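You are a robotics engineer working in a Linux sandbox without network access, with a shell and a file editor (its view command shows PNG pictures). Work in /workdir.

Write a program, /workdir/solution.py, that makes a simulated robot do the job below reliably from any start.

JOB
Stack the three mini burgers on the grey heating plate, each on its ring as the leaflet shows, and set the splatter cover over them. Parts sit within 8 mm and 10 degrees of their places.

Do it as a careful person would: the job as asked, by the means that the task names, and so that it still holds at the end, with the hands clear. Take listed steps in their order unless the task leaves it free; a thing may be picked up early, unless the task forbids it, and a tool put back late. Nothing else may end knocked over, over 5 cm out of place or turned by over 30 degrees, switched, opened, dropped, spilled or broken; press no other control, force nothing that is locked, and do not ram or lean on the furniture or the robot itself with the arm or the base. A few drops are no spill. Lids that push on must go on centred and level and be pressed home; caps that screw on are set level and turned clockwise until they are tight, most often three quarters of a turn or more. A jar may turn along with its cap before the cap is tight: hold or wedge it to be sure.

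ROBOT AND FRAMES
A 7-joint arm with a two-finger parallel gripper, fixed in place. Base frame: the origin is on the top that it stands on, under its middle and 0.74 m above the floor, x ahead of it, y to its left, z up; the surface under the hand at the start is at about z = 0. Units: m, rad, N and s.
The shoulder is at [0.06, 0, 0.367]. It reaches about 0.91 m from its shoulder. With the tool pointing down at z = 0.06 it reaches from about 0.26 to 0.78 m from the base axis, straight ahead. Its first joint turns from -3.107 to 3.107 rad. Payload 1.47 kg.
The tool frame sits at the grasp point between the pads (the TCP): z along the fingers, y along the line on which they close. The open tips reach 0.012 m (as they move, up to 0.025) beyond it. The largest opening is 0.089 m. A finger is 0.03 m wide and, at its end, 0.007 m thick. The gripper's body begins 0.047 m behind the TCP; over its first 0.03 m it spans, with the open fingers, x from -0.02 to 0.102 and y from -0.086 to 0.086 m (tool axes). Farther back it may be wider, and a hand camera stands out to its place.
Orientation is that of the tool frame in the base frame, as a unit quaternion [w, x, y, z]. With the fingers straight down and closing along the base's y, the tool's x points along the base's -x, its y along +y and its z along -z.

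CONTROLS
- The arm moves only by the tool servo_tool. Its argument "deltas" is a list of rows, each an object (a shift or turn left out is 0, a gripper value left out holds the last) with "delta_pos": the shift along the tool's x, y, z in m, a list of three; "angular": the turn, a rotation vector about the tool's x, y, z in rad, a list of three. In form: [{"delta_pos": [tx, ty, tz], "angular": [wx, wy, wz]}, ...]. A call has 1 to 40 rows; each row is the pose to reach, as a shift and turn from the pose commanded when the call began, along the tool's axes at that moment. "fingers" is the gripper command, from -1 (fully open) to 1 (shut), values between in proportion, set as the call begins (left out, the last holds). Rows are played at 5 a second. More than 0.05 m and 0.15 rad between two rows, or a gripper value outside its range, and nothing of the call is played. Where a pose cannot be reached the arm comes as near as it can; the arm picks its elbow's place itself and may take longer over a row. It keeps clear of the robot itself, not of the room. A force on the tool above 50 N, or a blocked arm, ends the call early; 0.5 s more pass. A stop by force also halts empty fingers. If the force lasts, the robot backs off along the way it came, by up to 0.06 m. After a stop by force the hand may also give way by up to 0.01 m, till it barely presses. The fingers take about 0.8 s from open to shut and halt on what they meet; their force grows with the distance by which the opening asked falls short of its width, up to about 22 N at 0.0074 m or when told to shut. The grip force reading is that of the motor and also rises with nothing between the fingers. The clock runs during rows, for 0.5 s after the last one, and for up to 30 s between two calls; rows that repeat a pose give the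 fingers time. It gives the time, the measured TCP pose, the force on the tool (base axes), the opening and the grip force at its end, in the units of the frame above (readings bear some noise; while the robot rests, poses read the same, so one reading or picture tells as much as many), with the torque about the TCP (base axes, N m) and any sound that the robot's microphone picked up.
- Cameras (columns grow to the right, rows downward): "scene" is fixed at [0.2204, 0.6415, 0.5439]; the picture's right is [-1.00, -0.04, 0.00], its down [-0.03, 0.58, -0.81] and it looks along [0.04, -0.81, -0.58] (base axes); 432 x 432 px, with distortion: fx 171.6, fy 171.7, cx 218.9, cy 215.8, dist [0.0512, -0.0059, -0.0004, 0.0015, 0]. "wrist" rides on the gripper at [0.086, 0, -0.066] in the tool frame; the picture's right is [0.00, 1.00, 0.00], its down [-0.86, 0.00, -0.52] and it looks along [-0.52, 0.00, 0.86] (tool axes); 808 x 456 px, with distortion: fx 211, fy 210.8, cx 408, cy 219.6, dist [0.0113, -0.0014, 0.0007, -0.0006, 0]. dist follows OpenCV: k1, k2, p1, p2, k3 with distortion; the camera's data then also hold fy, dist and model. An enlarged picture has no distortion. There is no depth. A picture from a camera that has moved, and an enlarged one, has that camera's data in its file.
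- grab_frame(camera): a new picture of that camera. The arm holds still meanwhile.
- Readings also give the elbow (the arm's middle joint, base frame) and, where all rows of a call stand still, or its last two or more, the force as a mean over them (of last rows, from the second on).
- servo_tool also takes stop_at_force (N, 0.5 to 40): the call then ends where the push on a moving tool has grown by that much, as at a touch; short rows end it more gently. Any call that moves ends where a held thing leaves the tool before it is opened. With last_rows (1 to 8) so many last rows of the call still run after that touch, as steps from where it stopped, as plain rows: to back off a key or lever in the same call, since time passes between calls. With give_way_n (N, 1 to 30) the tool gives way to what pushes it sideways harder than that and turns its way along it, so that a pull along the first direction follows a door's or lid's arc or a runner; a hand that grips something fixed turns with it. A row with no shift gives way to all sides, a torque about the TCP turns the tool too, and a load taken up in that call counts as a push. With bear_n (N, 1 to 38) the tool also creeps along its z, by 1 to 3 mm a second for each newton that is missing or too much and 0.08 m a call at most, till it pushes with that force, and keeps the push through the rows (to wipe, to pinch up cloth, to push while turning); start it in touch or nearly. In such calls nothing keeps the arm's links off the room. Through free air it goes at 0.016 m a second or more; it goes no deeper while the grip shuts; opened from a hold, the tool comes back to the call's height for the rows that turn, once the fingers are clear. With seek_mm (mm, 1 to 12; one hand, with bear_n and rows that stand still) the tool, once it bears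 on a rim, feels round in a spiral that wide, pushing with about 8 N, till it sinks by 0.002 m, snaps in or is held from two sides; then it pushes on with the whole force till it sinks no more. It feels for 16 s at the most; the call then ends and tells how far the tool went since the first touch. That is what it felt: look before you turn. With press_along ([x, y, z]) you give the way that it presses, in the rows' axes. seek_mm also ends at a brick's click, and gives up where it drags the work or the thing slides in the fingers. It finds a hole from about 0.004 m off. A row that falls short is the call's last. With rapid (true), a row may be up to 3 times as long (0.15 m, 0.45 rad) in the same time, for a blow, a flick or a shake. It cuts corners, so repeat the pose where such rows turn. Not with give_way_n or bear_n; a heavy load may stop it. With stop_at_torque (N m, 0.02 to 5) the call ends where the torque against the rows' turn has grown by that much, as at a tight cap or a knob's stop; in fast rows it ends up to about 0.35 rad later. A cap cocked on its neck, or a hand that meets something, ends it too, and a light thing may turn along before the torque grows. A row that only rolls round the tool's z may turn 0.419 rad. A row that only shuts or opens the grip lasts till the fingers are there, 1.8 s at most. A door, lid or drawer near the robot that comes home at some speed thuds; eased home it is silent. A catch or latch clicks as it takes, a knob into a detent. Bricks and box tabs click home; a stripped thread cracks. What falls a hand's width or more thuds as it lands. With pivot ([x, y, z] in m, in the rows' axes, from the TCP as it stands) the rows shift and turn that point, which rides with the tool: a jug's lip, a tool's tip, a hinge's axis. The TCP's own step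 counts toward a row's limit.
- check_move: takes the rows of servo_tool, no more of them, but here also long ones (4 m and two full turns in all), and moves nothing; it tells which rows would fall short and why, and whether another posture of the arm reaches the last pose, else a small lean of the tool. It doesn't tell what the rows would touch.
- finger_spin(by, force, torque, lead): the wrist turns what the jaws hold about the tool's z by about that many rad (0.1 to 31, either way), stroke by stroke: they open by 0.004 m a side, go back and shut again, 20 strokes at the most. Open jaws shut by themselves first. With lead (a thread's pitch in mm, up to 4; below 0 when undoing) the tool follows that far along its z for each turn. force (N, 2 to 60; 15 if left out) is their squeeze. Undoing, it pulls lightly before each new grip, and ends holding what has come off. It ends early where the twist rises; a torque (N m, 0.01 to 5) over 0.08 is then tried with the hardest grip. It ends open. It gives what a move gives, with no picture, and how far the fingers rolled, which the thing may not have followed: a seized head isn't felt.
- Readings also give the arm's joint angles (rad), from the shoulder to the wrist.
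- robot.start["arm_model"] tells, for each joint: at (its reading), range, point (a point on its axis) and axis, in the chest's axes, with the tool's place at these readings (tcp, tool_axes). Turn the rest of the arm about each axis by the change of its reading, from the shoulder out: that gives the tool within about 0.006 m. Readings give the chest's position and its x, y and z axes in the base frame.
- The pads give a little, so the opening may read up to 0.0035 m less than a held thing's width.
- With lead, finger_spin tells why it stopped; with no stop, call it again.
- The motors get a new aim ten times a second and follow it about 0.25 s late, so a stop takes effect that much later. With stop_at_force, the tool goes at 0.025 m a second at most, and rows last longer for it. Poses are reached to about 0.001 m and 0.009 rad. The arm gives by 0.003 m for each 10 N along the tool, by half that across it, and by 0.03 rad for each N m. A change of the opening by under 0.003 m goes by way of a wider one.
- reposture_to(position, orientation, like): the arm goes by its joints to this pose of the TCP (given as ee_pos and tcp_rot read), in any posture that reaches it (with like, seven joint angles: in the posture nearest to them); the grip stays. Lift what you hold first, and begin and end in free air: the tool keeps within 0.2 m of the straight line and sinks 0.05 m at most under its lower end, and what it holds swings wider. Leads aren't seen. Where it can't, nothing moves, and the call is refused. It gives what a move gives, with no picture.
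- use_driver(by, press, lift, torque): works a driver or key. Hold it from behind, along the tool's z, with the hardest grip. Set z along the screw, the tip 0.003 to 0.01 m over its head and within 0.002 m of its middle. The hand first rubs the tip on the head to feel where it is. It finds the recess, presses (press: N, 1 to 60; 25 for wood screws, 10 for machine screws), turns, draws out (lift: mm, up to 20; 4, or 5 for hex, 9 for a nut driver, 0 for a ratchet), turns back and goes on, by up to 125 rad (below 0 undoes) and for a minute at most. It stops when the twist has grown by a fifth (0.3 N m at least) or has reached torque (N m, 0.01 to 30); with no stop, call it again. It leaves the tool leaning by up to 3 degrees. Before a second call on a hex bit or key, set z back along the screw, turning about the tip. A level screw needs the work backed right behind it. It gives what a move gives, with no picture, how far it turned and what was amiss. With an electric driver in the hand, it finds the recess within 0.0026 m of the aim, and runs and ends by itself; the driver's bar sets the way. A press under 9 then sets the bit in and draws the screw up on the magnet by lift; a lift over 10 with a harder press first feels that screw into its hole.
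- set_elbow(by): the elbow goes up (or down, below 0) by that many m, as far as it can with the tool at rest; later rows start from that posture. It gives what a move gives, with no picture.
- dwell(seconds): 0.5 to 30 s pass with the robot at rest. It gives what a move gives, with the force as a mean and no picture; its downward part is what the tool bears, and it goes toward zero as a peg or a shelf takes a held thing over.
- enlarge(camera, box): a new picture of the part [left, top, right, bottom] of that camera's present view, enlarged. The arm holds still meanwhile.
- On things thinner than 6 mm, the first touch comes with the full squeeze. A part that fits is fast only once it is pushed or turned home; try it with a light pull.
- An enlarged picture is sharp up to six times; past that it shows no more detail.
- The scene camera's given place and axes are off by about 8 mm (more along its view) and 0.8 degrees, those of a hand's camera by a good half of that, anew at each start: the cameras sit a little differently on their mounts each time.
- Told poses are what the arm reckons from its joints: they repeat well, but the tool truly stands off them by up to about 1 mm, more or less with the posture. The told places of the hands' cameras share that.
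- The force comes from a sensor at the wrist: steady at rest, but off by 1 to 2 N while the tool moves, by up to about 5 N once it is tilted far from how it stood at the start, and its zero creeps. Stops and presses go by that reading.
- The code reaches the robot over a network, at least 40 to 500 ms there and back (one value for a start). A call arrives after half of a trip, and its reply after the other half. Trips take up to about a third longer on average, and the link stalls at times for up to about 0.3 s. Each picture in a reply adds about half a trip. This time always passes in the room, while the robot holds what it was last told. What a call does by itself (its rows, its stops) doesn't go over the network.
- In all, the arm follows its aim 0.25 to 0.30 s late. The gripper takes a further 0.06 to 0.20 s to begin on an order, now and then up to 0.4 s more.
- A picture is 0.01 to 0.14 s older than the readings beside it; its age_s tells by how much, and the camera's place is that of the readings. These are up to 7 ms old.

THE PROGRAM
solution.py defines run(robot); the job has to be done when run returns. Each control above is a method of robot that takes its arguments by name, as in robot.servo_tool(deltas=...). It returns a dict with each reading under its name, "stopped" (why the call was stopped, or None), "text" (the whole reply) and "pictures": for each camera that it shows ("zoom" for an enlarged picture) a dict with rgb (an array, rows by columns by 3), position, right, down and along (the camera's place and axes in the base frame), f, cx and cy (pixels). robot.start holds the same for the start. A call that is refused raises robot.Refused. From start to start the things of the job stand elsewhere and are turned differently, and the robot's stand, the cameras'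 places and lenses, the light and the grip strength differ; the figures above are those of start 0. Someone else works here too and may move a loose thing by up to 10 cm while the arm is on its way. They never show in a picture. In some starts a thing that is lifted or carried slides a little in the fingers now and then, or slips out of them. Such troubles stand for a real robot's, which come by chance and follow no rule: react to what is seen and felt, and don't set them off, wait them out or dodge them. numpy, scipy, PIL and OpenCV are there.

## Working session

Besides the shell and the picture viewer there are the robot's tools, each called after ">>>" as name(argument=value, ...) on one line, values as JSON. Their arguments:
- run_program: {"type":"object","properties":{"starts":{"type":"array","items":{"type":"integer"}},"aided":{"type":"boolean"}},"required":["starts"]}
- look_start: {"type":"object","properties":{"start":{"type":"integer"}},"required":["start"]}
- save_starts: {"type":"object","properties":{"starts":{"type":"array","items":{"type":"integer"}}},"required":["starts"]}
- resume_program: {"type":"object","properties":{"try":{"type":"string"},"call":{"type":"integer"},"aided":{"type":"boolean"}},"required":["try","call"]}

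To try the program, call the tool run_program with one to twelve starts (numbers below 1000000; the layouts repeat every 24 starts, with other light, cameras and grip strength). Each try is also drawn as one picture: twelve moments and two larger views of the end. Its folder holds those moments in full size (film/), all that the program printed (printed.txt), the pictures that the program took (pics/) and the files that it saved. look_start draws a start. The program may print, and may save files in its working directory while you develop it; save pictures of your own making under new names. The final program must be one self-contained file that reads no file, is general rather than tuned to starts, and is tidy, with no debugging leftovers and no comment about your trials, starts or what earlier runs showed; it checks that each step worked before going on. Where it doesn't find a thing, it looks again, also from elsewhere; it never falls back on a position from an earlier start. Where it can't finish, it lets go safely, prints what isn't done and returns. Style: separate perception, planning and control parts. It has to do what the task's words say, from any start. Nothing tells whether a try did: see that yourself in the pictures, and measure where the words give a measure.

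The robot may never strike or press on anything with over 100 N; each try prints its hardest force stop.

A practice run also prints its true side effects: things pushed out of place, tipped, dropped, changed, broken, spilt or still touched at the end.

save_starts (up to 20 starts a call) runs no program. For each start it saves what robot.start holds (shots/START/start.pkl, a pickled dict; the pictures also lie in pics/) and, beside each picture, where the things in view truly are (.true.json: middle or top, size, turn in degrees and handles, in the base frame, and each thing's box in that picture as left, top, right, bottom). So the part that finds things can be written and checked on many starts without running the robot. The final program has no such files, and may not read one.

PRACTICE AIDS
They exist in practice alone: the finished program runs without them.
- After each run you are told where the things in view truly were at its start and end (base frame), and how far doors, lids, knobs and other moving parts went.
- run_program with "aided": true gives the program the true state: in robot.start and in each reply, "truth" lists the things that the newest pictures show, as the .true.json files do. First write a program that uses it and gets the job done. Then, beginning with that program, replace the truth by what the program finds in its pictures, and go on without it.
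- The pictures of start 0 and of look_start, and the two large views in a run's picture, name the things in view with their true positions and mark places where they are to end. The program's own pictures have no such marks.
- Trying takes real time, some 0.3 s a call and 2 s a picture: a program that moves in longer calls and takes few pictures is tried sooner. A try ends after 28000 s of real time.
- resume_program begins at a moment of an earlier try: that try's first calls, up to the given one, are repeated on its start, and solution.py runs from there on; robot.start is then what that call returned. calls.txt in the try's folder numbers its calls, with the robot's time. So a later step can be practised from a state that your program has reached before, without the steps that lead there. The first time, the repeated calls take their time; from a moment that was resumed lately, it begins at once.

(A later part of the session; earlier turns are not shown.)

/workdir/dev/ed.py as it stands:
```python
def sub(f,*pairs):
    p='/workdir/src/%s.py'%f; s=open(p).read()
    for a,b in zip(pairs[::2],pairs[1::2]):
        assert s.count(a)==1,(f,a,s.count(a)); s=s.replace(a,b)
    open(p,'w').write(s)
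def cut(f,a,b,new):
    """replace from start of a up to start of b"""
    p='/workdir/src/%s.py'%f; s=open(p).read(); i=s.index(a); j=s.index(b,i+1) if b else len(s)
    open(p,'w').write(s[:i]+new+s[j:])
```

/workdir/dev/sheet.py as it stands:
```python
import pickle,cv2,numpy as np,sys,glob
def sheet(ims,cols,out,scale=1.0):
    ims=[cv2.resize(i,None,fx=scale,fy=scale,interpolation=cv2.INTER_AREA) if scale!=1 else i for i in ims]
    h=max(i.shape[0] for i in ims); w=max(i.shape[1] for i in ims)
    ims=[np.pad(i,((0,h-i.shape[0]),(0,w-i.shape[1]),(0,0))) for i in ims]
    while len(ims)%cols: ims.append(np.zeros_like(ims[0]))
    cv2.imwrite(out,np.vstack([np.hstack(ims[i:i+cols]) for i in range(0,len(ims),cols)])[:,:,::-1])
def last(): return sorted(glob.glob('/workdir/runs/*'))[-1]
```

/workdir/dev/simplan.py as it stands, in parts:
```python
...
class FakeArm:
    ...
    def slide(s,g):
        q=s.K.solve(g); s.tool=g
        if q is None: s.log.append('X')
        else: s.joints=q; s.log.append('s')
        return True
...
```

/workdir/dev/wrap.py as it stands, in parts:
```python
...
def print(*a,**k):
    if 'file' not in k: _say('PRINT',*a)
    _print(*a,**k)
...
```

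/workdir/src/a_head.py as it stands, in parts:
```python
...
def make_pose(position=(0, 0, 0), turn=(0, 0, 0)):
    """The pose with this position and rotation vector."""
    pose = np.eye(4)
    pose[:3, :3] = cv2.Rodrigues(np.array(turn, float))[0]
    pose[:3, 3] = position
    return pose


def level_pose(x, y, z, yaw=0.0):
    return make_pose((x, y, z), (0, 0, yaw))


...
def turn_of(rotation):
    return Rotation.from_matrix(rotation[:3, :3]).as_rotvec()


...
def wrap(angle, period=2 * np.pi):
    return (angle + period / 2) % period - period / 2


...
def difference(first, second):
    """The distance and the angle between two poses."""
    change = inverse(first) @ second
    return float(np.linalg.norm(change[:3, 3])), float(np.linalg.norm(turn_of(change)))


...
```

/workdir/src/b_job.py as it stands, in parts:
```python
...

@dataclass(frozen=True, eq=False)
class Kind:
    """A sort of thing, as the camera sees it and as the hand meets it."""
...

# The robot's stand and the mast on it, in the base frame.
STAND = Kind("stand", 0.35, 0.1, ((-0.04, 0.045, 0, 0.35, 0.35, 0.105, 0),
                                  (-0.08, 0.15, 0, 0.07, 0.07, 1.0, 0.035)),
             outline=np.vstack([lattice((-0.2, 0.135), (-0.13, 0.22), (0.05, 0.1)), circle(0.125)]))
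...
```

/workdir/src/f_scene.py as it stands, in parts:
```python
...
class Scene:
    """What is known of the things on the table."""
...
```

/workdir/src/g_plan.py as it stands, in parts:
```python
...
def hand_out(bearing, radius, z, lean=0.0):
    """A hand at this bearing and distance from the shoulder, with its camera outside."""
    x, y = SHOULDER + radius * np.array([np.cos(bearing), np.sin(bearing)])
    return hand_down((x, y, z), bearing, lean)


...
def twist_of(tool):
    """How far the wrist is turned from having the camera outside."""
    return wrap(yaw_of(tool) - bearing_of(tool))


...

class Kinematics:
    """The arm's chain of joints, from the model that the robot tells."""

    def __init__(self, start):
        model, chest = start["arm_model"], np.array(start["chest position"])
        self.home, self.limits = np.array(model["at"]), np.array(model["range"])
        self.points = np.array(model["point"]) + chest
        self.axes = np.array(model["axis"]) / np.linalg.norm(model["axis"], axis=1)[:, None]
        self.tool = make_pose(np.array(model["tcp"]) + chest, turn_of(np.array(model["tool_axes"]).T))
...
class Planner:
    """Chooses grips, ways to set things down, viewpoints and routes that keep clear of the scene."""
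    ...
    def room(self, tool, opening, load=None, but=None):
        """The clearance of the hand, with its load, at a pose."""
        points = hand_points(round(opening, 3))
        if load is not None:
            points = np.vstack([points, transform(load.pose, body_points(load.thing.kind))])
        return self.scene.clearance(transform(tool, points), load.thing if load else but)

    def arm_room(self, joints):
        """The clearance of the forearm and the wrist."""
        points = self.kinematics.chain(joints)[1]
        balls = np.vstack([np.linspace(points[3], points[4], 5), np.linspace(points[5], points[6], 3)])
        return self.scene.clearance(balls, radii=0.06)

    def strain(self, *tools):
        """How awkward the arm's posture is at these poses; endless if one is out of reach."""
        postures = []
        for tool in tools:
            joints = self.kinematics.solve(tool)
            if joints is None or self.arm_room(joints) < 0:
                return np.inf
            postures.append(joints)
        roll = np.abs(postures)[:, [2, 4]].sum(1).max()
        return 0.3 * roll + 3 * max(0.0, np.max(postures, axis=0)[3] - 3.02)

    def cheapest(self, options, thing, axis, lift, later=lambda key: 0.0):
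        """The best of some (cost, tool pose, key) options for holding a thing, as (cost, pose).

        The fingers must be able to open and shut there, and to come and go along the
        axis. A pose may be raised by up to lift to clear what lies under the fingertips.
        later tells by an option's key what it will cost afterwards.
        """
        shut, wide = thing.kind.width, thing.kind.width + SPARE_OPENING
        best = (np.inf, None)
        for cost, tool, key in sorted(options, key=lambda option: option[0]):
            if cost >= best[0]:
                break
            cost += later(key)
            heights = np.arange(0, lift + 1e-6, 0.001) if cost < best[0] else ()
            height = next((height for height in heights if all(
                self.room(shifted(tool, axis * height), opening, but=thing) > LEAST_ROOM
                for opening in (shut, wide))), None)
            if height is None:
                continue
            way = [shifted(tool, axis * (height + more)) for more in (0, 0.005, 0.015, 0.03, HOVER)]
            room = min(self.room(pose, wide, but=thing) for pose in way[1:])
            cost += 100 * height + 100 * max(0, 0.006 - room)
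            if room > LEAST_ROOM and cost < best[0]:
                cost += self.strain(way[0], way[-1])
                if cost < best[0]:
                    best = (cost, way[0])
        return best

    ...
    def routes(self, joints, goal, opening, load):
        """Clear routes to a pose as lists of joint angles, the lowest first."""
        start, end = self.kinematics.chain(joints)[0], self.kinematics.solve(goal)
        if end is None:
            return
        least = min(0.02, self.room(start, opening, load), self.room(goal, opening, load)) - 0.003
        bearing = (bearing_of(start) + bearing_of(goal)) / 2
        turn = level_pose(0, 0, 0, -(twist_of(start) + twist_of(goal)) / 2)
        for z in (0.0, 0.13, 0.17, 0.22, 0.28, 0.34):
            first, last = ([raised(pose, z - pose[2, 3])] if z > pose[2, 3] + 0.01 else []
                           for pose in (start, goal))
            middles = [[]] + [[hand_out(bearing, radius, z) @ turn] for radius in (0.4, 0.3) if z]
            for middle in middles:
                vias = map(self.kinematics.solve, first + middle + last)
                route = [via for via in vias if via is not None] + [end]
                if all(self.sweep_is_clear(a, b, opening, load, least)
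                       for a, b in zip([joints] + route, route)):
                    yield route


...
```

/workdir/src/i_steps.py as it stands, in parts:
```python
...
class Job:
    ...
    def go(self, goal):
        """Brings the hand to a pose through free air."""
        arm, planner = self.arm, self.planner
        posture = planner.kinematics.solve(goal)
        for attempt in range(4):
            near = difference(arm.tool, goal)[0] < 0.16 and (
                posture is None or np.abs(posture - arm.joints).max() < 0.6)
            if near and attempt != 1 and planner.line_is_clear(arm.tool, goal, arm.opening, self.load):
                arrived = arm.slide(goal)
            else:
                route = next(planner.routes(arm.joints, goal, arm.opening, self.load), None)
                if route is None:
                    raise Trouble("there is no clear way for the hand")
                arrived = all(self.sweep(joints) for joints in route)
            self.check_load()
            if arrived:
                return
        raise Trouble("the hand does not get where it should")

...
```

```bash
cd /workdir && python - <<'EOF'
exec(open('/workdir/dev/ed.py').read())
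cut('g_plan','class Kinematics:','@dataclass\nclass Load','''def turns(axis, angles):
    """The rotations about the y (1) or z (2) axis by these angles."""
    return Rotation.from_rotvec(np.outer(angles, np.eye(3)[axis])).as_matrix()


def unit(vectors):
    return vectors / np.linalg.norm(vectors, axis=-1, keepdims=True)


def roll_and_bend(rotations):
    """The angles of rotations that are a turn about z and then one about y."""
    return (np.arctan2(-rotations[:, 0, 1], rotations[:, 1, 1]),
            np.arctan2(-rotations[:, 2, 0], rotations[:, 2, 2]))


class Kinematics:
    """The arm's chain of joints. Standing straight, they turn about z and y by turns."""

    def __init__(self, start):
        model, chest = start["arm_model"], np.array(start["chest position"])
        self.home, self.limits = np.array(model["at"]), np.array(model["range"])
        self.points, self.axes = np.array(model["point"]) + chest, unit(np.array(model["axis"]))
        self.tool = make_pose(np.array(model["tcp"]) + chest, turn_of(np.array(model["tool_axes"]).T))
        self.straight, points = self.chain(np.zeros(7))
        self.shoulder = points[1]
        self.upper_arm, self.forearm, self.hand = np.diff(
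            [points[1], points[3], points[5], self.straight[:3, 3]], axis=0)

    def chain(self, joints):
        """The tool's pose, and a point on each joint's axis."""
        pose, points = np.eye(4), []
        for point, axis, angle in zip(self.points, self.axes, joints - self.home):
            points.append(pose[:3, :3] @ point + pose[:3, 3])
            turn = make_pose(turn=axis * angle)
            turn[:3, 3] = point - turn[:3, :3] @ point
            pose = pose @ turn
        return pose @ self.tool, np.array(points)

    def postures(self, tool):
        """The elbow-up joint angles that reach a pose, one row for each roll of the last joint."""
        q7 = wrap(np.arange(120) * np.pi / 60 - twist_of(tool))
        hand = tool[:3, :3] @ self.straight[:3, :3].T @ turns(2, -q7)
        span = tool[:3, 3] - hand @ self.hand - self.shoulder
        along, hinge = unit(span), hand[:, :, 1]
        (upper, fore), (upper_angle, fore_angle) = zip(*[
            (np.hypot(x, z), np.arctan2(x, z)) for x, _, z in (self.upper_arm, self.forearm)])
        with np.errstate(invalid="ignore"):
            q4 = np.arccos(((span ** 2).sum(1) - upper ** 2 - fore ** 2) / (2 * upper * fore))
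            q4 = np.where(np.isnan(q4), -9.0, q4 + upper_angle - fore_angle)
            x, _, z = (self.upper_arm + turns(1, q4) @ self.forearm).T
            span_angle = np.arctan2(x, z)
            # The elbow swings round the span till the forearm is square to the wrist's hinge.
            square = np.cross(along, hinge)
            cosine = -(along * hinge).sum(1) / np.tan(q4 - span_angle) / np.linalg.norm(square, axis=1)
            sine = np.sqrt(1 - cosine ** 2) * np.where(square[:, 2] < 0, 1, -1)
        down = cosine[:, None] * np.cross(unit(square), along) + sine[:, None] * unit(square)
        valid = np.isfinite(sine) & (q4 > 0) & (down[:, 2] < 0)
        frames = np.stack([down, np.cross(along, down), along], -1)[valid]
        hand, q4, q7 = hand[valid], q4[valid], q7[valid]
        if not valid.any():
            return np.empty((0, 7))
        arm = frames @ turns(1, -span_angle[valid])
        q3 = wrap(np.arctan2(arm[:, 2, 1], -arm[:, 2, 0]), np.pi)
        q1, q2 = roll_and_bend(arm @ turns(2, -q3))
        q5, q6 = roll_and_bend((arm @ turns(1, q4)).transpose(0, 2, 1) @ hand)
        joints = np.c_[q1, q2, q3, q4, q5, q6, q7]
        return joints[np.all((joints > self.limits[:, 0] + 0.08) & (joints < self.limits[:, 1] - 0.08), 1)]

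    def solve(self, tool, like=None):
        """The easiest joint angles that reach a pose, not far from those given, or None."""
        postures = self.postures(tool)
        cost = strain_of(postures) + (0 if like is None else 0.15 * np.abs(postures - like).sum(1))
        return postures[cost.argmin()] if len(postures) else None


def strain_of(joints):
    """Dislike of an elbow swung aside, a rolled wrist, and an arm that is all folded or stretched."""
    _, q2, q3, q4, q5, _, _ = np.abs(joints).T
    return (q3 * (0.2 + 2 * q2) + 0.1 * q5 + 5 * np.maximum(0, q4 - 2.97) + 2 * np.maximum(0, 0.9 - q4))


''')
cut('g_plan','    def strain(self','    def cheapest','''    def strain(self, *tools):
        """How awkward it is to pass through these poses in one posture; endless if it cannot be."""
        worst, last = 0.0, None
        for tool in tools:
            joints = self.kinematics.solve(tool, last)
            if joints is None or self.arm_room(joints) < 0 or not is_like(joints, last):
                return np.inf
            worst, last = max(worst, strain_of(joints)), joints
        return worst

''')
sub('g_plan','cost += self.strain(way[0], way[-1])','cost += self.strain(way[-1], way[0])',
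'@dataclass\nclass Load','''def is_like(joints, other):
    """Whether the arm gets from one posture to the other without a swing of its elbow or wrist."""
    return other is None or np.abs(joints - other)[1:6].max() < 0.8 and abs(joints[6] - other[6]) < 1.2


@dataclass
class Load''',
"start, end = self.kinematics.chain(joints)[0], self.kinematics.solve(goal)","start, end = self.kinematics.chain(joints)[0], self.kinematics.solve(goal)",
'''                vias = map(self.kinematics.solve, first + middle + last)
''','''                vias = [self.kinematics.solve(pose, like) for poses, like in
                        ((first, joints), (middle, (joints + end) / 2), (last, end)) for pose in poses]
''')
sub('i_steps','''        posture = planner.kinematics.solve(goal)
        for attempt in range(4):
            near = difference(arm.tool, goal)[0] < 0.16 and (
                posture is None or np.abs(posture - arm.joints).max() < 0.6)
''','''        for attempt in range(4):
            posture = planner.kinematics.solve(goal, arm.joints)
            near = difference(arm.tool, goal)[0] < 0.16 and posture is not None \\
                and is_like(posture, arm.joints)
''')
sub('b_job','''(-0.08, 0.15, 0, 0.07, 0.07, 1.0, 0.035)),''','''(-0.08, 0.15, 0, 0.07, 0.07, 1.0, 0.035),
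                                  (0.06, 0, 0, 0.13, 0.13, 0.42, 0.065)),''',"# The robot's stand and the mast on it, in the base frame.","# The robot's stand, the mast on it and the arm's own column, in the base frame.")
s=open('/workdir/dev/simplan.py').read().replace("q=s.K.solve(g); s.tool=g","q=s.K.solve(g,s.joints); s.tool=g\n        if q is not None and not is_like(q,s.joints): s.log.append('X!')")
open('/workdir/dev/simplan.py','w').write(s)
EOF
cat > /tmp/a.py <<'EOF'
exec(open('/workdir/dev/load.py').read())
st=pickle.load(open(f'/workdir/shots/0/start.pkl','rb')); K=Kinematics(st); P=Planner(K,Scene())
t0=time.time()
for r,z,l,tw in ((.44,.39,.45,0),(.3,.05,0,0),(.3,.05,.3,1),(.24,.1,0,0),(.22,.08,0,0),(.2,.08,0,0),(.18,.08,0,0),(.18,.03,0,0),(.18,.13,0,0),(.18,.13,.3,0),(.18,.08,.6,0),(.18,.08,0,1.5),(.14,.08,0,0),(.11,.04,-.2,0),(.7,.03,0,0),(.75,.03,.3,0),(.83,.03,.6,0)):
    T=hand_out(0.3,r,z,l)@level_pose(0,0,0,tw); q=K.solve(T); A=K.postures(T)
    print(r,z,l,tw,len(A),None if q is None else (q.round(2),'err %.4f'%max(max(difference(K.chain(x)[0],T)) for x in A[::7]),'strain %.2f'%strain_of(q),'arm %.3f hand %.3f'%(P.arm_room(q),P.room(T,.07))))
t0=time.time(); [K.solve(T) for _ in range(100)]; print(time.time()-t0)
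EOF
python /tmp/a.py
```

```text
0.44 0.39 0.45 0 69 (array([ 0.3 , -0.45, -0.  ,  2.45, -0.  ,  0.68,  0.  ]), 'err 0.0005', 'strain 0.00', 'arm 0.087 hand 0.367')
0.3 0.05 0 0 87 (array([ 0.3 ,  0.27,  0.  ,  2.82, -0.  ,  0.05,  0.  ]), 'err 0.0004', 'strain 0.00', 'arm 0.058 hand 0.032')
0.3 0.05 0.3 1 104 (array([ 0.32,  0.41, -0.03,  2.98, -0.02, -0.55,  1.02]), 'err 0.0003', 'strain 0.10', 'arm 0.027 hand 0.020')
0.24 0.1 0 0 85 (array([ 0.3 , -0.13, -0.  ,  3.05, -0.  ,  0.22,  0.  ]), 'err 0.0004', 'strain 0.41', 'arm -0.001 hand 0.082')
0.22 0.08 0 0 76 (array([ 0.42,  0.27, -0.17,  2.6 , -2.97, -0.28,  2.93]), 'err 0.0004', 'strain 0.42', 'arm 0.092 hand 0.062')
0.2 0.08 0 0 63 (array([ 0.45,  0.23, -0.22,  2.67, -2.94, -0.25,  2.88]), 'err 0.0004', 'strain 0.44', 'arm 0.072 hand 0.062')
0.18 0.08 0 0 58 (array([ 0.45,  0.19, -0.22,  2.74, -2.95, -0.22,  2.88]), 'err 0.0004', 'strain 0.42', 'arm 0.052 hand 0.051')
0.18 0.03 0 0 86 (array([ 0.56,  0.38, -0.  ,  2.76,  2.51,  0.  , -2.25]), 'err 0.0004', 'strain 0.25', 'arm 0.052 hand 0.012')
0.18 0.13 0 0 54 (array([-1.14, -0.08,  1.36,  2.75, -2.94, -0.41,  2.88]), 'err 0.0004', 'strain 0.79', 'arm 0.052 hand 0.068')
0.18 0.13 0.3 0 30 (array([ 0.4 , -0.32,  0.03,  3.01,  2.95, -0.15, -2.83]), 'err 0.0004', 'strain 0.51', 'arm 0.006 hand 0.039')
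0.18 0.08 0.6 0 0 None
0.18 0.08 0 1.5 52 (array([ 0.16,  0.19,  0.22,  2.74,  2.95, -0.22, -1.38]), 'err 0.0003', 'strain 0.42', 'arm 0.052 hand 0.021')
0.14 0.08 0 0 54 (array([ 0.47,  0.11, -0.26,  2.88, -2.96, -0.16,  2.88]), 'err 0.0004', 'strain 0.40', 'arm 0.012 hand 0.020')
0.11 0.04 -0.2 0 62 (array([ 0.33,  0.43, -0.11,  2.76, -2.95, -0.16,  2.88]), 'err 0.0004', 'strain 0.41', 'arm 0.012 hand -0.011')
0.7 0.03 0 0 14 (array([ 0.3 ,  1.28,  0.  ,  0.88, -0.  ,  0.99,  0.  ]), 'err 0.0002', 'strain 0.05', 'arm 0.120 hand 0.012')
0.75 0.03 0.3 0 19 (array([ 0.3 ,  1.25,  0.  ,  1.03, -0.  ,  0.56,  0.  ]), 'err 0.0002', 'strain 0.00', 'arm 0.113 hand 0.008')
0.83 0.03 0.6 0 0 None
0.017711162567138672
```

```bash
cd /workdir && ls && wc -l src/*.py && ls dev && ls -d tries/* runs/* 2>/dev/null | tail -40
```

```text
dev
pics
runs
shots
solution.py
src
start0
  123 src/a_head.py
  133 src/b_job.py
  135 src/c_view.py
  197 src/d_fit.py
  123 src/e_search.py
  245 src/f_scene.py
  317 src/g_plan.py
   98 src/h_control.py
  399 src/i_steps.py
 1770 total
a.png
b.png
build.py
col.py
ds.pkl
ed.py
fitstat.py
geo.py
geo2.py
kin.py
label.py
lib0.py
load.py
m0.png
m1.png
m2.png
mont.py
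mount0.npy
plot.py
sheet.py
simplan.py
survey_only.py
tab.py
tones
tplot.py
train.py
truth.py
wrap.py
runs/002_start1
runs/004_start0
runs/005_start0
runs/006_start0
runs/007_start0
runs/008_start0
runs/009_start0
runs/009_start10
runs/009_start13
runs/009_start17
runs/009_start2
runs/009_start20
runs/009_start22
runs/009_start7
runs/010_start3
runs/011_start25
runs/011_start26
runs/011_start28
runs/011_start29
runs/011_start30
runs/011_start32
runs/011_start33
runs/011_start35
runs/011_start36
runs/012_start26
runs/012_start28
runs/012_start29
runs/012_start36
runs/012_start37
runs/012_start38
runs/012_start39
runs/012_start40
runs/012_start41
runs/012_start42
runs/012_start43
runs/012_start45
```

```bash
cd /workdir && cat src/a_head.py src/b_job.py src/g_plan.py
```

```text
"""Stacks three mini burgers on the heating plate and sets the splatter cover over them.

The file has five parts: the job's data, perception, planning, control and the
job's steps. Poses are 4 x 4 matrices in the base frame. A thing's own frame
has its origin in the middle of its underside and z up. Units: m, rad, N.
"""
from collections import Counter
from dataclasses import dataclass
from functools import cached_property, lru_cache

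import cv2
import numpy as np
from scipy.optimize import least_squares
from scipy.spatial.transform import Rotation


class Trouble(Exception):
    """A step did not work."""


class Lost(Trouble):
    """A thing has got away, but should lie near where it was last known."""


# =============================================================================
# Geometry
# =============================================================================

def make_pose(position=(0, 0, 0), turn=(0, 0, 0)):
    """The pose with this position and rotation vector."""
    pose = np.eye(4)
    pose[:3, :3] = cv2.Rodrigues(np.array(turn, float))[0]
    pose[:3, 3] = position
    return pose


def level_pose(x, y, z, yaw=0.0):
    return make_pose((x, y, z), (0, 0, yaw))


def shifted(pose, shift):
    """The pose moved by a shift along the base's axes."""
    return make_pose(shift) @ pose


def inverse(pose):
    result = np.eye(4)
    result[:3, :3] = pose[:3, :3].T
    result[:3, 3] = -pose[:3, :3].T @ pose[:3, 3]
    return result


def transform(pose, points):
    return np.asarray(points, float) @ pose[:3, :3].T + pose[:3, 3]


def turn_of(rotation):
    return Rotation.from_matrix(rotation[:3, :3]).as_rotvec()


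def yaw_of(pose):
    return float(np.arctan2(pose[1, 0], pose[0, 0]))


def tilt_of(pose):
    return float(np.arccos(np.clip(pose[2, 2], -1, 1)))


def wrap(angle, period=2 * np.pi):
    return (angle + period / 2) % period - period / 2


def ground_distance(first, second):
    """The horizontal distance between two poses."""
    return float(np.linalg.norm(first[:2, 3] - second[:2, 3]))


def difference(first, second):
    """The distance and the angle between two poses."""
    change = inverse(first) @ second
    return float(np.linalg.norm(change[:3, 3])), float(np.linalg.norm(turn_of(change)))


def between(first, second, part):
    """The pose that lies this part of the way from one pose to another."""
    change = inverse(first) @ second
    return first @ make_pose(change[:3, 3] * part, turn_of(change) * part)


def circle(radius, z=0.0, count=48):
    angles = np.arange(count) * 2 * np.pi / count
    return np.c_[radius * np.cos(angles), radius * np.sin(angles), np.full(count, z)]


def lathe(*profile):
    """Points on the solid of revolution with this (radius, z) profile."""
    return np.vstack([circle(radius, z) for radius, z in profile])


def rectangle(length, width, z, step=0.01):
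    """Points along the sides of a level rectangle."""
    xs = np.linspace(-length / 2, length / 2, int(length / step) + 2)
    ys = np.linspace(-width / 2, width / 2, int(width / step) + 2)
    return np.vstack([lattice(xs, ys[[0, -1]], [z]), lattice(xs[[0, -1]], ys[1:-1], [z])])


def rounded_rectangle(length, width, corner, z):
    arcs = circle(corner, z, 24)
    return arcs + np.sign(arcs + 1e-9) * (length / 2 - corner, width / 2 - corner, 0)


def plan_distance(points, length, width, corner=0.0):
    """Signed distances of (x, y) points from a rectangle with rounded corners."""
    over = np.abs(points) - (length / 2 - corner, width / 2 - corner)
    return np.linalg.norm(np.maximum(over, 0), axis=-1) + np.minimum(over.max(-1), 0) - corner


def block(length, width, height):
    return np.vstack([rectangle(length, width, 0.0), rectangle(length, width, height)])


def lattice(xs, ys, zs):
    return np.stack(np.meshgrid(xs, ys, zs, indexing="ij"), -1).reshape(-1, 3)


# =============================================================================
# The job's things
# =============================================================================

@dataclass(frozen=True, eq=False)
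class Kind:
    """A sort of thing, as the camera sees it and as the hand meets it."""
    name: str
    width: float
    height: float
    boxes: tuple              # its body: (x, y, z, length, width, height, corner radius) each
    colour: str = None        # what shows inside its outline
    outline: np.ndarray = None
    berth: float = 0.003      # how far the hand keeps from its sides
    squeeze: float = 0.003    # by how much the opening asked falls short of its width
    square: bool = False

    @cached_property
    def extent(self):
        """The radius of a circle about its origin that holds it, with its berth."""
        return self.berth + max(np.hypot(abs(x) + length / 2, abs(y) + width / 2)
                                for x, y, _, length, width, _, _ in self.boxes)


@dataclass(eq=False)
class Thing:
    kind: Kind
    pose: np.ndarray

    def distance(self, points):
        """Signed distances of points from the body, which its berth makes wider."""
        local = transform(inverse(self.pose), points)
        result = np.full(local.shape[:-1], np.inf)
        for x, y, z, length, width, height, corner in self.kind.boxes:
            aside = plan_distance(local[..., :2] - (x, y), length, width, corner) - self.kind.berth
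            above = np.abs(local[..., 2] - z - height / 2) - height / 2
            outside = np.hypot(np.maximum(aside, 0), np.maximum(above, 0))
            result = np.minimum(result, outside + np.minimum(np.maximum(aside, above), 0))
        return result

    def heights(self, points):
        """The height of its top under each point, 0 where a point lies beside it."""
        local = transform(inverse(self.pose), points)[..., :2]
        return np.max([np.where(plan_distance(local - (x, y), length, width, corner) < 0,
                                self.pose[2, 3] + z + height, 0.0)
                       for x, y, z, length, width, height, corner in self.kind.boxes], axis=0)


def round_part(name, colour, height, *profile, **more):
    radius = max(radius for radius, _ in profile)
    box = (0, 0, 0, 2 * radius, 2 * radius, height, radius)
    return Kind(name, 2 * radius, height, (box,), colour, lathe(*profile), **more)


# The outline of a bun base is that of its pale cut face.
BASE = round_part("bun base", "crumb", 0.016, (0.0277, 0.016), squeeze=0.005)
TOP = round_part("bun top", "crust", 0.024, (0.027, 0), (0.028, 0.003), (0.0275, 0.008),
                 (0.025, 0.013), (0.021, 0.0175), (0.015, 0.0212), (0.007, 0.0235), squeeze=0.005)
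PATTY = round_part("patty", "beef", 0.012, (0.027, 0), (0.028, 0.006), (0.027, 0.012))
CHICKEN = round_part("chicken fillet", "breading", 0.015,
                     (0.0265, 0), (0.0275, 0.0075), (0.0265, 0.015))
ONION = round_part("onion ring", "batter", 0.012, (0.022, 0), (0.0255, 0.002), (0.027, 0.006),
                   (0.0255, 0.010), (0.022, 0.012))
TOMATO = round_part("tomato slice", "tomato", 0.009, (0.0265, 0), (0.0265, 0.009), squeeze=0.004)
CHEDDAR = Kind("cheddar square", 0.05, 0.004, ((0, 0, 0, 0.05, 0.05, 0.004, 0),), "cheese",
               block(0.05, 0.05, 0.004), square=True)

# The leaflet's burgers from the bottom up, for the rings with one, two and three dots.
RECIPES = ((BASE, PATTY, CHEDDAR, TOMATO, TOP),
           (BASE, PATTY, CHEDDAR, PATTY, TOP),
           (BASE, CHICKEN, ONION, CHEDDAR, TOP))
PARTS = (BASE, TOP, PATTY, CHICKEN, ONION, TOMATO, CHEDDAR)

RING_PLACES = (-0.086, 0.0, 0.086)
RING_RADIUS = 0.030
PLATE_FLOOR = 0.006
DOT_PITCH, DOT_SIDE = 0.0111, 0.056
PLATE = Kind("heating plate", 0.124, 0.013,
             ((0, 0, 0, 0.3, 0.124, PLATE_FLOOR, 0),
              (0, 0.056, 0, 0.3, 0.012, 0.013, 0), (0, -0.056, 0, 0.3, 0.012, 0.013, 0),
              (0.1445, 0, 0, 0.011, 0.124, 0.013, 0), (-0.1445, 0, 0, 0.011, 0.124, 0.013, 0)),
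             "grey", block(0.3, 0.124, 0.013), berth=0.002)

KNOB_FOOT = 0.080
KNOB = round_part("knob", "red", 0.022, (0.012, 0), (0.012, 0.022))
COVER = Kind("splatter cover", KNOB.width, KNOB_FOOT + KNOB.height,
             ((0, 0, 0, 0.272, 0.094, KNOB_FOOT, 0.014),
              (0, 0, KNOB_FOOT, KNOB.width, KNOB.width, KNOB.height, KNOB.width / 2)),
             "veiled table",
             np.vstack([rounded_rectangle(0.272, 0.094, 0.014, 0.0),
                        rounded_rectangle(0.272, 0.094, 0.014, 0.072),
                        rounded_rectangle(0.256, 0.078, 0.006, KNOB_FOOT)]),
             berth=0.005, squeeze=0.012)

BUN_BOARD = Kind("bun board", 0.19, 0.01, ((0, 0, 0, 0.27, 0.19, 0.01, 0),), "wood",
                 block(0.27, 0.19, 0.01), berth=0.002)
RAIL_PLACE = 0.086
FILLING_BOARD = Kind("filling board", 0.26, 0.01,
                     ((0, 0, 0, 0.27, 0.26, 0.01, 0), (0, RAIL_PLACE, 0.01, 0.26, 0.026, 0.008, 0)),
                     "white", block(0.27, 0.26, 0.01), berth=0.002)

# The leaflet stands like a tent. Its frame lies in the middle of its front foot, y to the back.
LEAFLET = Kind("leaflet", 0.42, 0.265,
               tuple((0, 0.096 + 0.277 * z, z, 0.42, 0.193 - 0.555 * z, 0.034, 0)
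                     for z in np.arange(8) * 0.034),
               outline=np.vstack([lattice((-0.215, 0.215), (-0.004, 0.193), [0]),
                                  lattice((-0.215, 0.215), [0.147], [0.27])]), berth=0.016)

# The robot's stand, the mast on it and the arm's own column, in the base frame.
STAND = Kind("stand", 0.35, 0.1, ((-0.04, 0.045, 0, 0.35, 0.35, 0.105, 0),
                                  (-0.08, 0.15, 0, 0.07, 0.07, 1.0, 0.035),
                                  (0.06, 0, 0, 0.13, 0.13, 0.42, 0.065)),
             outline=np.vstack([lattice((-0.2, 0.135), (-0.13, 0.22), (0.05, 0.1)), circle(0.125)]))

# The hand: how far the fingertips reach beyond the TCP at each opening.
WIDEST_OPENING = 0.089
TIP_REACH = ((0.0, 0.0245), (0.0215, 0.025), (0.0355, 0.0242), (0.0488, 0.0228), (0.0581, 0.0212),
             (0.0707, 0.0181), (0.0799, 0.0154), (WIDEST_OPENING, 0.0122))
FINGER_WIDTH = 0.03
PALM = -0.047


def tip_reach(opening):
    return float(np.interp(opening, *zip(*TIP_REACH)))


def finger_sections(opening):
    """A finger from tip to root as (z, inner y, outer y) in the tool frame."""
    tip, inner = tip_reach(opening), opening / 2
    return ((tip, inner, inner + 0.007), (tip - 0.025, inner, inner + 0.013),
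            (tip - 0.034, inner, inner + 0.025), (PALM, 0.015, inner + 0.04))


# =============================================================================
# Planning
# =============================================================================

SHOULDER = np.array([0.06, 0.0])
LEANS = (0, 0.15, 0.3, 0.45, 0.6, 0.75, -0.15, -0.3, -0.45, -0.6)
TIP_GAP = 0.0025        # between the fingertips and the underside of the part they hold
LEAST_ROOM = 0.001      # between the hand and anything else, beyond that thing's berth
SPARE_OPENING = 0.016
LOOK_HEIGHT = 0.10
ABOVE = 0.04
HOVER = 0.05
COVER_HOVER = 0.09


def hand_down(position, yaw, lean=0.0):
    """The pose of a hand that points down with its camera toward yaw; lean raises the camera."""
    return level_pose(*position, yaw) @ make_pose(turn=(0, -lean, 0)) @ np.diag([1, -1, -1, 1.0])


def hand_out(bearing, radius, z, lean=0.0):
    """A hand at this bearing and distance from the shoulder, with its camera outside."""
    x, y = SHOULDER + radius * np.array([np.cos(bearing), np.sin(bearing)])
    return hand_down((x, y, z), bearing, lean)


def bearing_of(pose):
    return float(np.arctan2(pose[1, 3] - SHOULDER[1], pose[0, 3] - SHOULDER[0]))


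def twist_of(tool):
    """How far the wrist is turned from having the camera outside."""
    return wrap(yaw_of(tool) - bearing_of(tool))


def raised(pose, height):
    return shifted(pose, (0, 0, height))


@lru_cache(maxsize=None)
def hand_points(opening):
    """Points on the fingers and on the gripper's body, in the tool frame."""
    z, inner, outer = np.array(finger_sections(opening))[::-1].T
    xs = np.linspace(-FINGER_WIDTH / 2, FINGER_WIDTH / 2, 5)
    fingers = [lattice(xs, np.outer((-1, 1), (np.interp(level, z, inner),
                                              np.interp(level, z, outer))).ravel(), [level])
               for level in z[-1] - np.array([0, 0.005, 0.012, 0.025, 0.034, 0.045])]
    half = finger_sections(opening)[-1][2] + 0.004
    body = [lattice(np.linspace(-0.024, 0.106, 9), np.linspace(-half, half, 9), [PALM + 0.004]),
            rectangle(0.15, 2 * half, PALM - 0.03, 0.02) + (0.031, 0, 0),
            rectangle(0.15, 0.12, PALM - 0.06, 0.02) + (0.031, 0, 0)]
    return np.vstack(fingers + body)


def body_points(kind):
    """Points on a carried thing, in its own frame."""
    _, _, _, length, width, height, corner = kind.boxes[0]
    if corner < width / 2:
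        return np.vstack([rectangle(length, width, z, 0.015) for z in (0, height)])
    return np.vstack([circle(width / 2, z, 16) for z in (0, height)])


def turns(axis, angles):
    """The rotations about the y (1) or z (2) axis by these angles."""
    return Rotation.from_rotvec(np.outer(angles, np.eye(3)[axis])).as_matrix()


def unit(vectors):
    return vectors / np.linalg.norm(vectors, axis=-1, keepdims=True)


def roll_and_bend(rotations):
    """The angles of rotations that are a turn about z and then one about y."""
    return (np.arctan2(-rotations[:, 0, 1], rotations[:, 1, 1]),
            np.arctan2(-rotations[:, 2, 0], rotations[:, 2, 2]))


class Kinematics:
    """The arm's chain of joints. Standing straight, they turn about z and y by turns."""

    def __init__(self, start):
        model, chest = start["arm_model"], np.array(start["chest position"])
        self.home, self.limits = np.array(model["at"]), np.array(model["range"])
        self.points, self.axes = np.array(model["point"]) + chest, unit(np.array(model["axis"]))
        self.tool = make_pose(np.array(model["tcp"]) + chest, turn_of(np.array(model["tool_axes"]).T))
        self.straight, points = self.chain(np.zeros(7))
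        self.shoulder = points[1]
        self.upper_arm, self.forearm, self.hand = np.diff(
            [points[1], points[3], points[5], self.straight[:3, 3]], axis=0)

    def chain(self, joints):
        """The tool's pose, and a point on each joint's axis."""
        pose, points = np.eye(4), []
        for point, axis, angle in zip(self.points, self.axes, joints - self.home):
            points.append(pose[:3, :3] @ point + pose[:3, 3])
            turn = make_pose(turn=axis * angle)
            turn[:3, 3] = point - turn[:3, :3] @ point
            pose = pose @ turn
        return pose @ self.tool, np.array(points)

    def postures(self, tool):
        """The elbow-up joint angles that reach a pose, one row for each roll of the last joint."""
        q7 = wrap(np.arange(120) * np.pi / 60 - twist_of(tool))
        hand = tool[:3, :3] @ self.straight[:3, :3].T @ turns(2, -q7)
        span = tool[:3, 3] - hand @ self.hand - self.shoulder
        along, hinge = unit(span), hand[:, :, 1]
        (upper, fore), (upper_angle, fore_angle) = zip(*[
            (np.hypot(x, z), np.arctan2(x, z)) for x, _, z in (self.upper_arm, self.forearm)])
        with np.errstate(invalid="ignore"):
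            q4 = np.arccos(((span ** 2).sum(1) - upper ** 2 - fore ** 2) / (2 * upper * fore))
            q4 = np.where(np.isnan(q4), -9.0, q4 + upper_angle - fore_angle)
            x, _, z = (self.upper_arm + turns(1, q4) @ self.forearm).T
            span_angle = np.arctan2(x, z)
            # The elbow swings round the span till the forearm is square to the wrist's hinge.
            square = np.cross(along, hinge)
            cosine = -(along * hinge).sum(1) / np.tan(q4 - span_angle) / np.linalg.norm(square, axis=1)
            sine = np.sqrt(1 - cosine ** 2) * np.where(square[:, 2] < 0, 1, -1)
        down = cosine[:, None] * np.cross(unit(square), along) + sine[:, None] * unit(square)
        valid = np.isfinite(sine) & (q4 > 0) & (down[:, 2] < 0)
        frames = np.stack([down, np.cross(along, down), along], -1)[valid]
        hand, q4, q7 = hand[valid], q4[valid], q7[valid]
        if not valid.any():
            return np.empty((0, 7))
        arm = frames @ turns(1, -span_angle[valid])
        q3 = wrap(np.arctan2(arm[:, 2, 1], -arm[:, 2, 0]), np.pi)
        q1, q2 = roll_and_bend(arm @ turns(2, -q3))
        q5, q6 = roll_and_bend((arm @ turns(1, q4)).transpose(0, 2, 1) @ hand)
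        joints = np.c_[q1, q2, q3, q4, q5, q6, q7]
        return joints[np.all((joints > self.limits[:, 0] + 0.08) & (joints < self.limits[:, 1] - 0.08), 1)]

    def solve(self, tool, like=None):
        """The easiest joint angles that reach a pose, not far from those given, or None."""
        postures = self.postures(tool)
        cost = strain_of(postures) + (0 if like is None else 0.15 * np.abs(postures - like).sum(1))
        return postures[cost.argmin()] if len(postures) else None


def strain_of(joints):
    """Dislike of an elbow swung aside, a rolled wrist, and an arm that is all folded or stretched."""
    _, q2, q3, q4, q5, _, _ = np.abs(joints).T
    return (q3 * (0.2 + 2 * q2) + 0.1 * q5 + 5 * np.maximum(0, q4 - 2.97) + 2 * np.maximum(0, 0.9 - q4))


def is_like(joints, other):
    """Whether the arm gets from one posture to the other without a swing of its elbow or wrist."""
    return other is None or np.abs(joints - other)[1:6].max() < 0.8 and abs(joints[6] - other[6]) < 1.2


@dataclass
class Load:
    """A thing in the hand, and its pose in the tool frame."""
    thing: Thing
    pose: np.ndarray


class Planner:
    """Chooses grips, ways to set things down, viewpoints and routes that keep clear of the scene."""

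    def __init__(self, kinematics, scene):
        self.kinematics, self.scene = kinematics, scene

    def room(self, tool, opening, load=None, but=None):
        """The clearance of the hand, with its load, at a pose."""
        points = hand_points(round(opening, 3))
        if load is not None:
            points = np.vstack([points, transform(load.pose, body_points(load.thing.kind))])
        return self.scene.clearance(transform(tool, points), load.thing if load else but)

    def arm_room(self, joints):
        """The clearance of the forearm and the wrist."""
        points = self.kinematics.chain(joints)[1]
        balls = np.vstack([np.linspace(points[3], points[4], 5), np.linspace(points[5], points[6], 3)])
        return self.scene.clearance(balls, radii=0.06)

    def strain(self, *tools):
        """How awkward it is to pass through these poses in one posture; endless if it cannot be."""
        worst, last = 0.0, None
        for tool in tools:
            joints = self.kinematics.solve(tool, last)
            if joints is None or self.arm_room(joints) < 0 or not is_like(joints, last):
                return np.inf
            worst, last = max(worst, strain_of(joints)), joints
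        return worst

    def cheapest(self, options, thing, axis, lift, later=lambda key: 0.0):
        """The best of some (cost, tool pose, key) options for holding a thing, as (cost, pose).

        The fingers must be able to open and shut there, and to come and go along the
        axis. A pose may be raised by up to lift to clear what lies under the fingertips.
        later tells by an option's key what it will cost afterwards.
        """
        shut, wide = thing.kind.width, thing.kind.width + SPARE_OPENING
        best = (np.inf, None)
        for cost, tool, key in sorted(options, key=lambda option: option[0]):
            if cost >= best[0]:
                break
            cost += later(key)
            heights = np.arange(0, lift + 1e-6, 0.001) if cost < best[0] else ()
            height = next((height for height in heights if all(
                self.room(shifted(tool, axis * height), opening, but=thing) > LEAST_ROOM
                for opening in (shut, wide))), None)
            if height is None:
                continue
            way = [shifted(tool, axis * (height + more)) for more in (0, 0.005, 0.015, 0.03, HOVER)]
            room = min(self.room(pose, wide, but=thing) for pose in way[1:])
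            cost += 100 * height + 100 * max(0, 0.006 - room)
            if room > LEAST_ROOM and cost < best[0]:
                cost += self.strain(way[-1], way[0])
                if cost < best[0]:
                    best = (cost, way[0])
        return best

    def grip(self, thing, goal=None, near=None):
        """The tool pose for gripping a thing so that it can be set down on a goal, or None."""
        kind = thing.kind
        gap, lift = TIP_GAP, min(0.004, kind.height - TIP_GAP - 0.004)
        if kind is COVER:
            gap += KNOB_FOOT
        elif kind is CHEDDAR:
            gap, lift = -TIP_GAP, TIP_GAP + 0.002

        @lru_cache(maxsize=None)
        def later(key):
            if goal is None:
                return 0.0
            return self.set_down(Load(thing, inverse(grip_pose(kind, gap, *key))), goal)[0]

        options = []
        for yaw in np.radians(np.arange(0, 360, 90 if kind.square else 15)):
            for lean in LEANS:
                tool = thing.pose @ grip_pose(kind, gap, yaw, lean)
                cost = abs(lean) * (1.2 if lean > 0 else 1.6) + posture_cost(tool, near)
                if kind is COVER:
                    cost += abs(np.cos(yaw))
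                options.append((cost, tool, (yaw if kind is COVER else 0.0, lean)))
        return self.cheapest(options, thing, thing.pose[:3, 2], lift, later)[1]

    def set_down(self, load, goal, near=None):
        """The best tool pose for setting a load on a goal, turned as its shape allows, with its cost."""
        thing = load.thing
        step = 180 if thing.kind is COVER else 90 if thing.kind.square else 15
        tools = [goal @ level_pose(0, 0, 0, yaw) @ inverse(load.pose)
                 for yaw in np.radians(np.arange(0, 360, step))]
        options = [(posture_cost(tool, near), tool, None) for tool in tools]
        return self.cheapest(options, thing, goal[:3, 2], 0.006)

    def viewpoint(self, tool, opening):
        """A pose above a grip, and aside if it can be, from which the thing shows at another angle."""
        aside = [tool[:3, 1] * 0.06, tool[:3, 1] * -0.06, tool[:3, 0] * -0.05, np.zeros(3)]
        poses = [shifted(tool, shift * (1, 1, 0) + (0, 0, height))
                 for height in (LOOK_HEIGHT, LOOK_HEIGHT + 0.05, HOVER) for shift in aside]
        for pose in poses:
            if self.room(pose, opening) > 0.02 and self.strain(pose) < 0.5:
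                return pose
        return raised(tool, HOVER)

    def parking_places(self, part):
        """The nearest places on bare table where a part is out of the way and easy to grip again."""
        cells = CELLS[::4, ::4][cv2.erode(self.scene.table.astype(np.uint8), np.ones((31, 31)),
                                          borderValue=0)[::4, ::4] > 0]
        radius = np.linalg.norm(cells[:, :2] - SHOULDER, axis=1)
        cells = cells[(radius > 0.25) & (radius < 0.62) & (cells[:, 0] > 0)]
        room = np.min([thing.distance(cells + (0, 0, 0.002)) - (0.05 if thing.kind.height > 0.05 else 0)
                       for thing in self.scene.things(but=part)], axis=0)
        cost = np.linalg.norm(cells - part.pose[:3, 3], axis=1) + 20 * np.maximum(0, 0.06 - room)
        return [level_pose(*cells[index]) for index in cost.argsort()[:40:8] if room[index] > 0.035]

    def line_is_clear(self, start, goal, opening, load):
        """Whether a straight way is no tighter than its ends, or wide enough anyway."""
        count = int(np.linalg.norm(goal[:3, 3] - start[:3, 3]) / 0.015) + 3
        rooms = [self.room(between(start, goal, part), opening, load) for part in np.linspace(0, 1, count)]
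        return min(rooms) > min(0.015, rooms[0], rooms[-1]) - 0.002

    def sweep_is_clear(self, start, goal, opening, load, least):
        for joints in np.linspace(start, goal, int(np.abs(goal - start).max() / 0.07) + 3):
            if self.room(self.kinematics.chain(joints)[0], opening, load) < least \
                    or self.arm_room(joints) < min(0.0, self.arm_room(start) - 0.002):
                return False
        return True

    def routes(self, joints, goal, opening, load):
        """Clear routes to a pose as lists of joint angles, the lowest first."""
        start, end = self.kinematics.chain(joints)[0], self.kinematics.solve(goal)
        if end is None:
            return
        least = min(0.02, self.room(start, opening, load), self.room(goal, opening, load)) - 0.003
        bearing = (bearing_of(start) + bearing_of(goal)) / 2
        turn = level_pose(0, 0, 0, -(twist_of(start) + twist_of(goal)) / 2)
        for z in (0.0, 0.13, 0.17, 0.22, 0.28, 0.34):
            first, last = ([raised(pose, z - pose[2, 3])] if z > pose[2, 3] + 0.01 else []
                           for pose in (start, goal))
            middles = [[]] + [[hand_out(bearing, radius, z) @ turn] for radius in (0.4, 0.3) if z]
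            for middle in middles:
                vias = [self.kinematics.solve(pose, like) for poses, like in
                        ((first, joints), (middle, (joints + end) / 2), (last, end)) for pose in poses]
                route = [via for via in vias if via is not None] + [end]
                if all(self.sweep_is_clear(a, b, opening, load, least)
                       for a, b in zip([joints] + route, route)):
                    yield route


def grip_pose(kind, gap, yaw, lean):
    """The tool's pose in a thing's frame for a grip with the lowest point of the tips at gap."""
    # A leaning finger meets the thing near the lower corner of its tip.
    along = min(FINGER_WIDTH / 2, 0.003 / max(1e-6, abs(np.sin(lean))))
    contact = (np.sign(lean) * (along - FINGER_WIDTH / 2), 0, tip_reach(kind.width))
    return hand_down((0, 0, gap + along * abs(np.sin(lean))), yaw, lean) @ make_pose(np.negative(contact))


def posture_cost(tool, near):
    """Dislike of a twisted or sideways tipped hand, and of leaving a pose already taken."""
    cost = 0.06 * twist_of(tool) ** 2 + 1.5 * abs(tool[2, 1])
    if near is not None:
        cost += 0.8 * np.linalg.norm(turn_of(inverse(near) @ tool))
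    return cost
```

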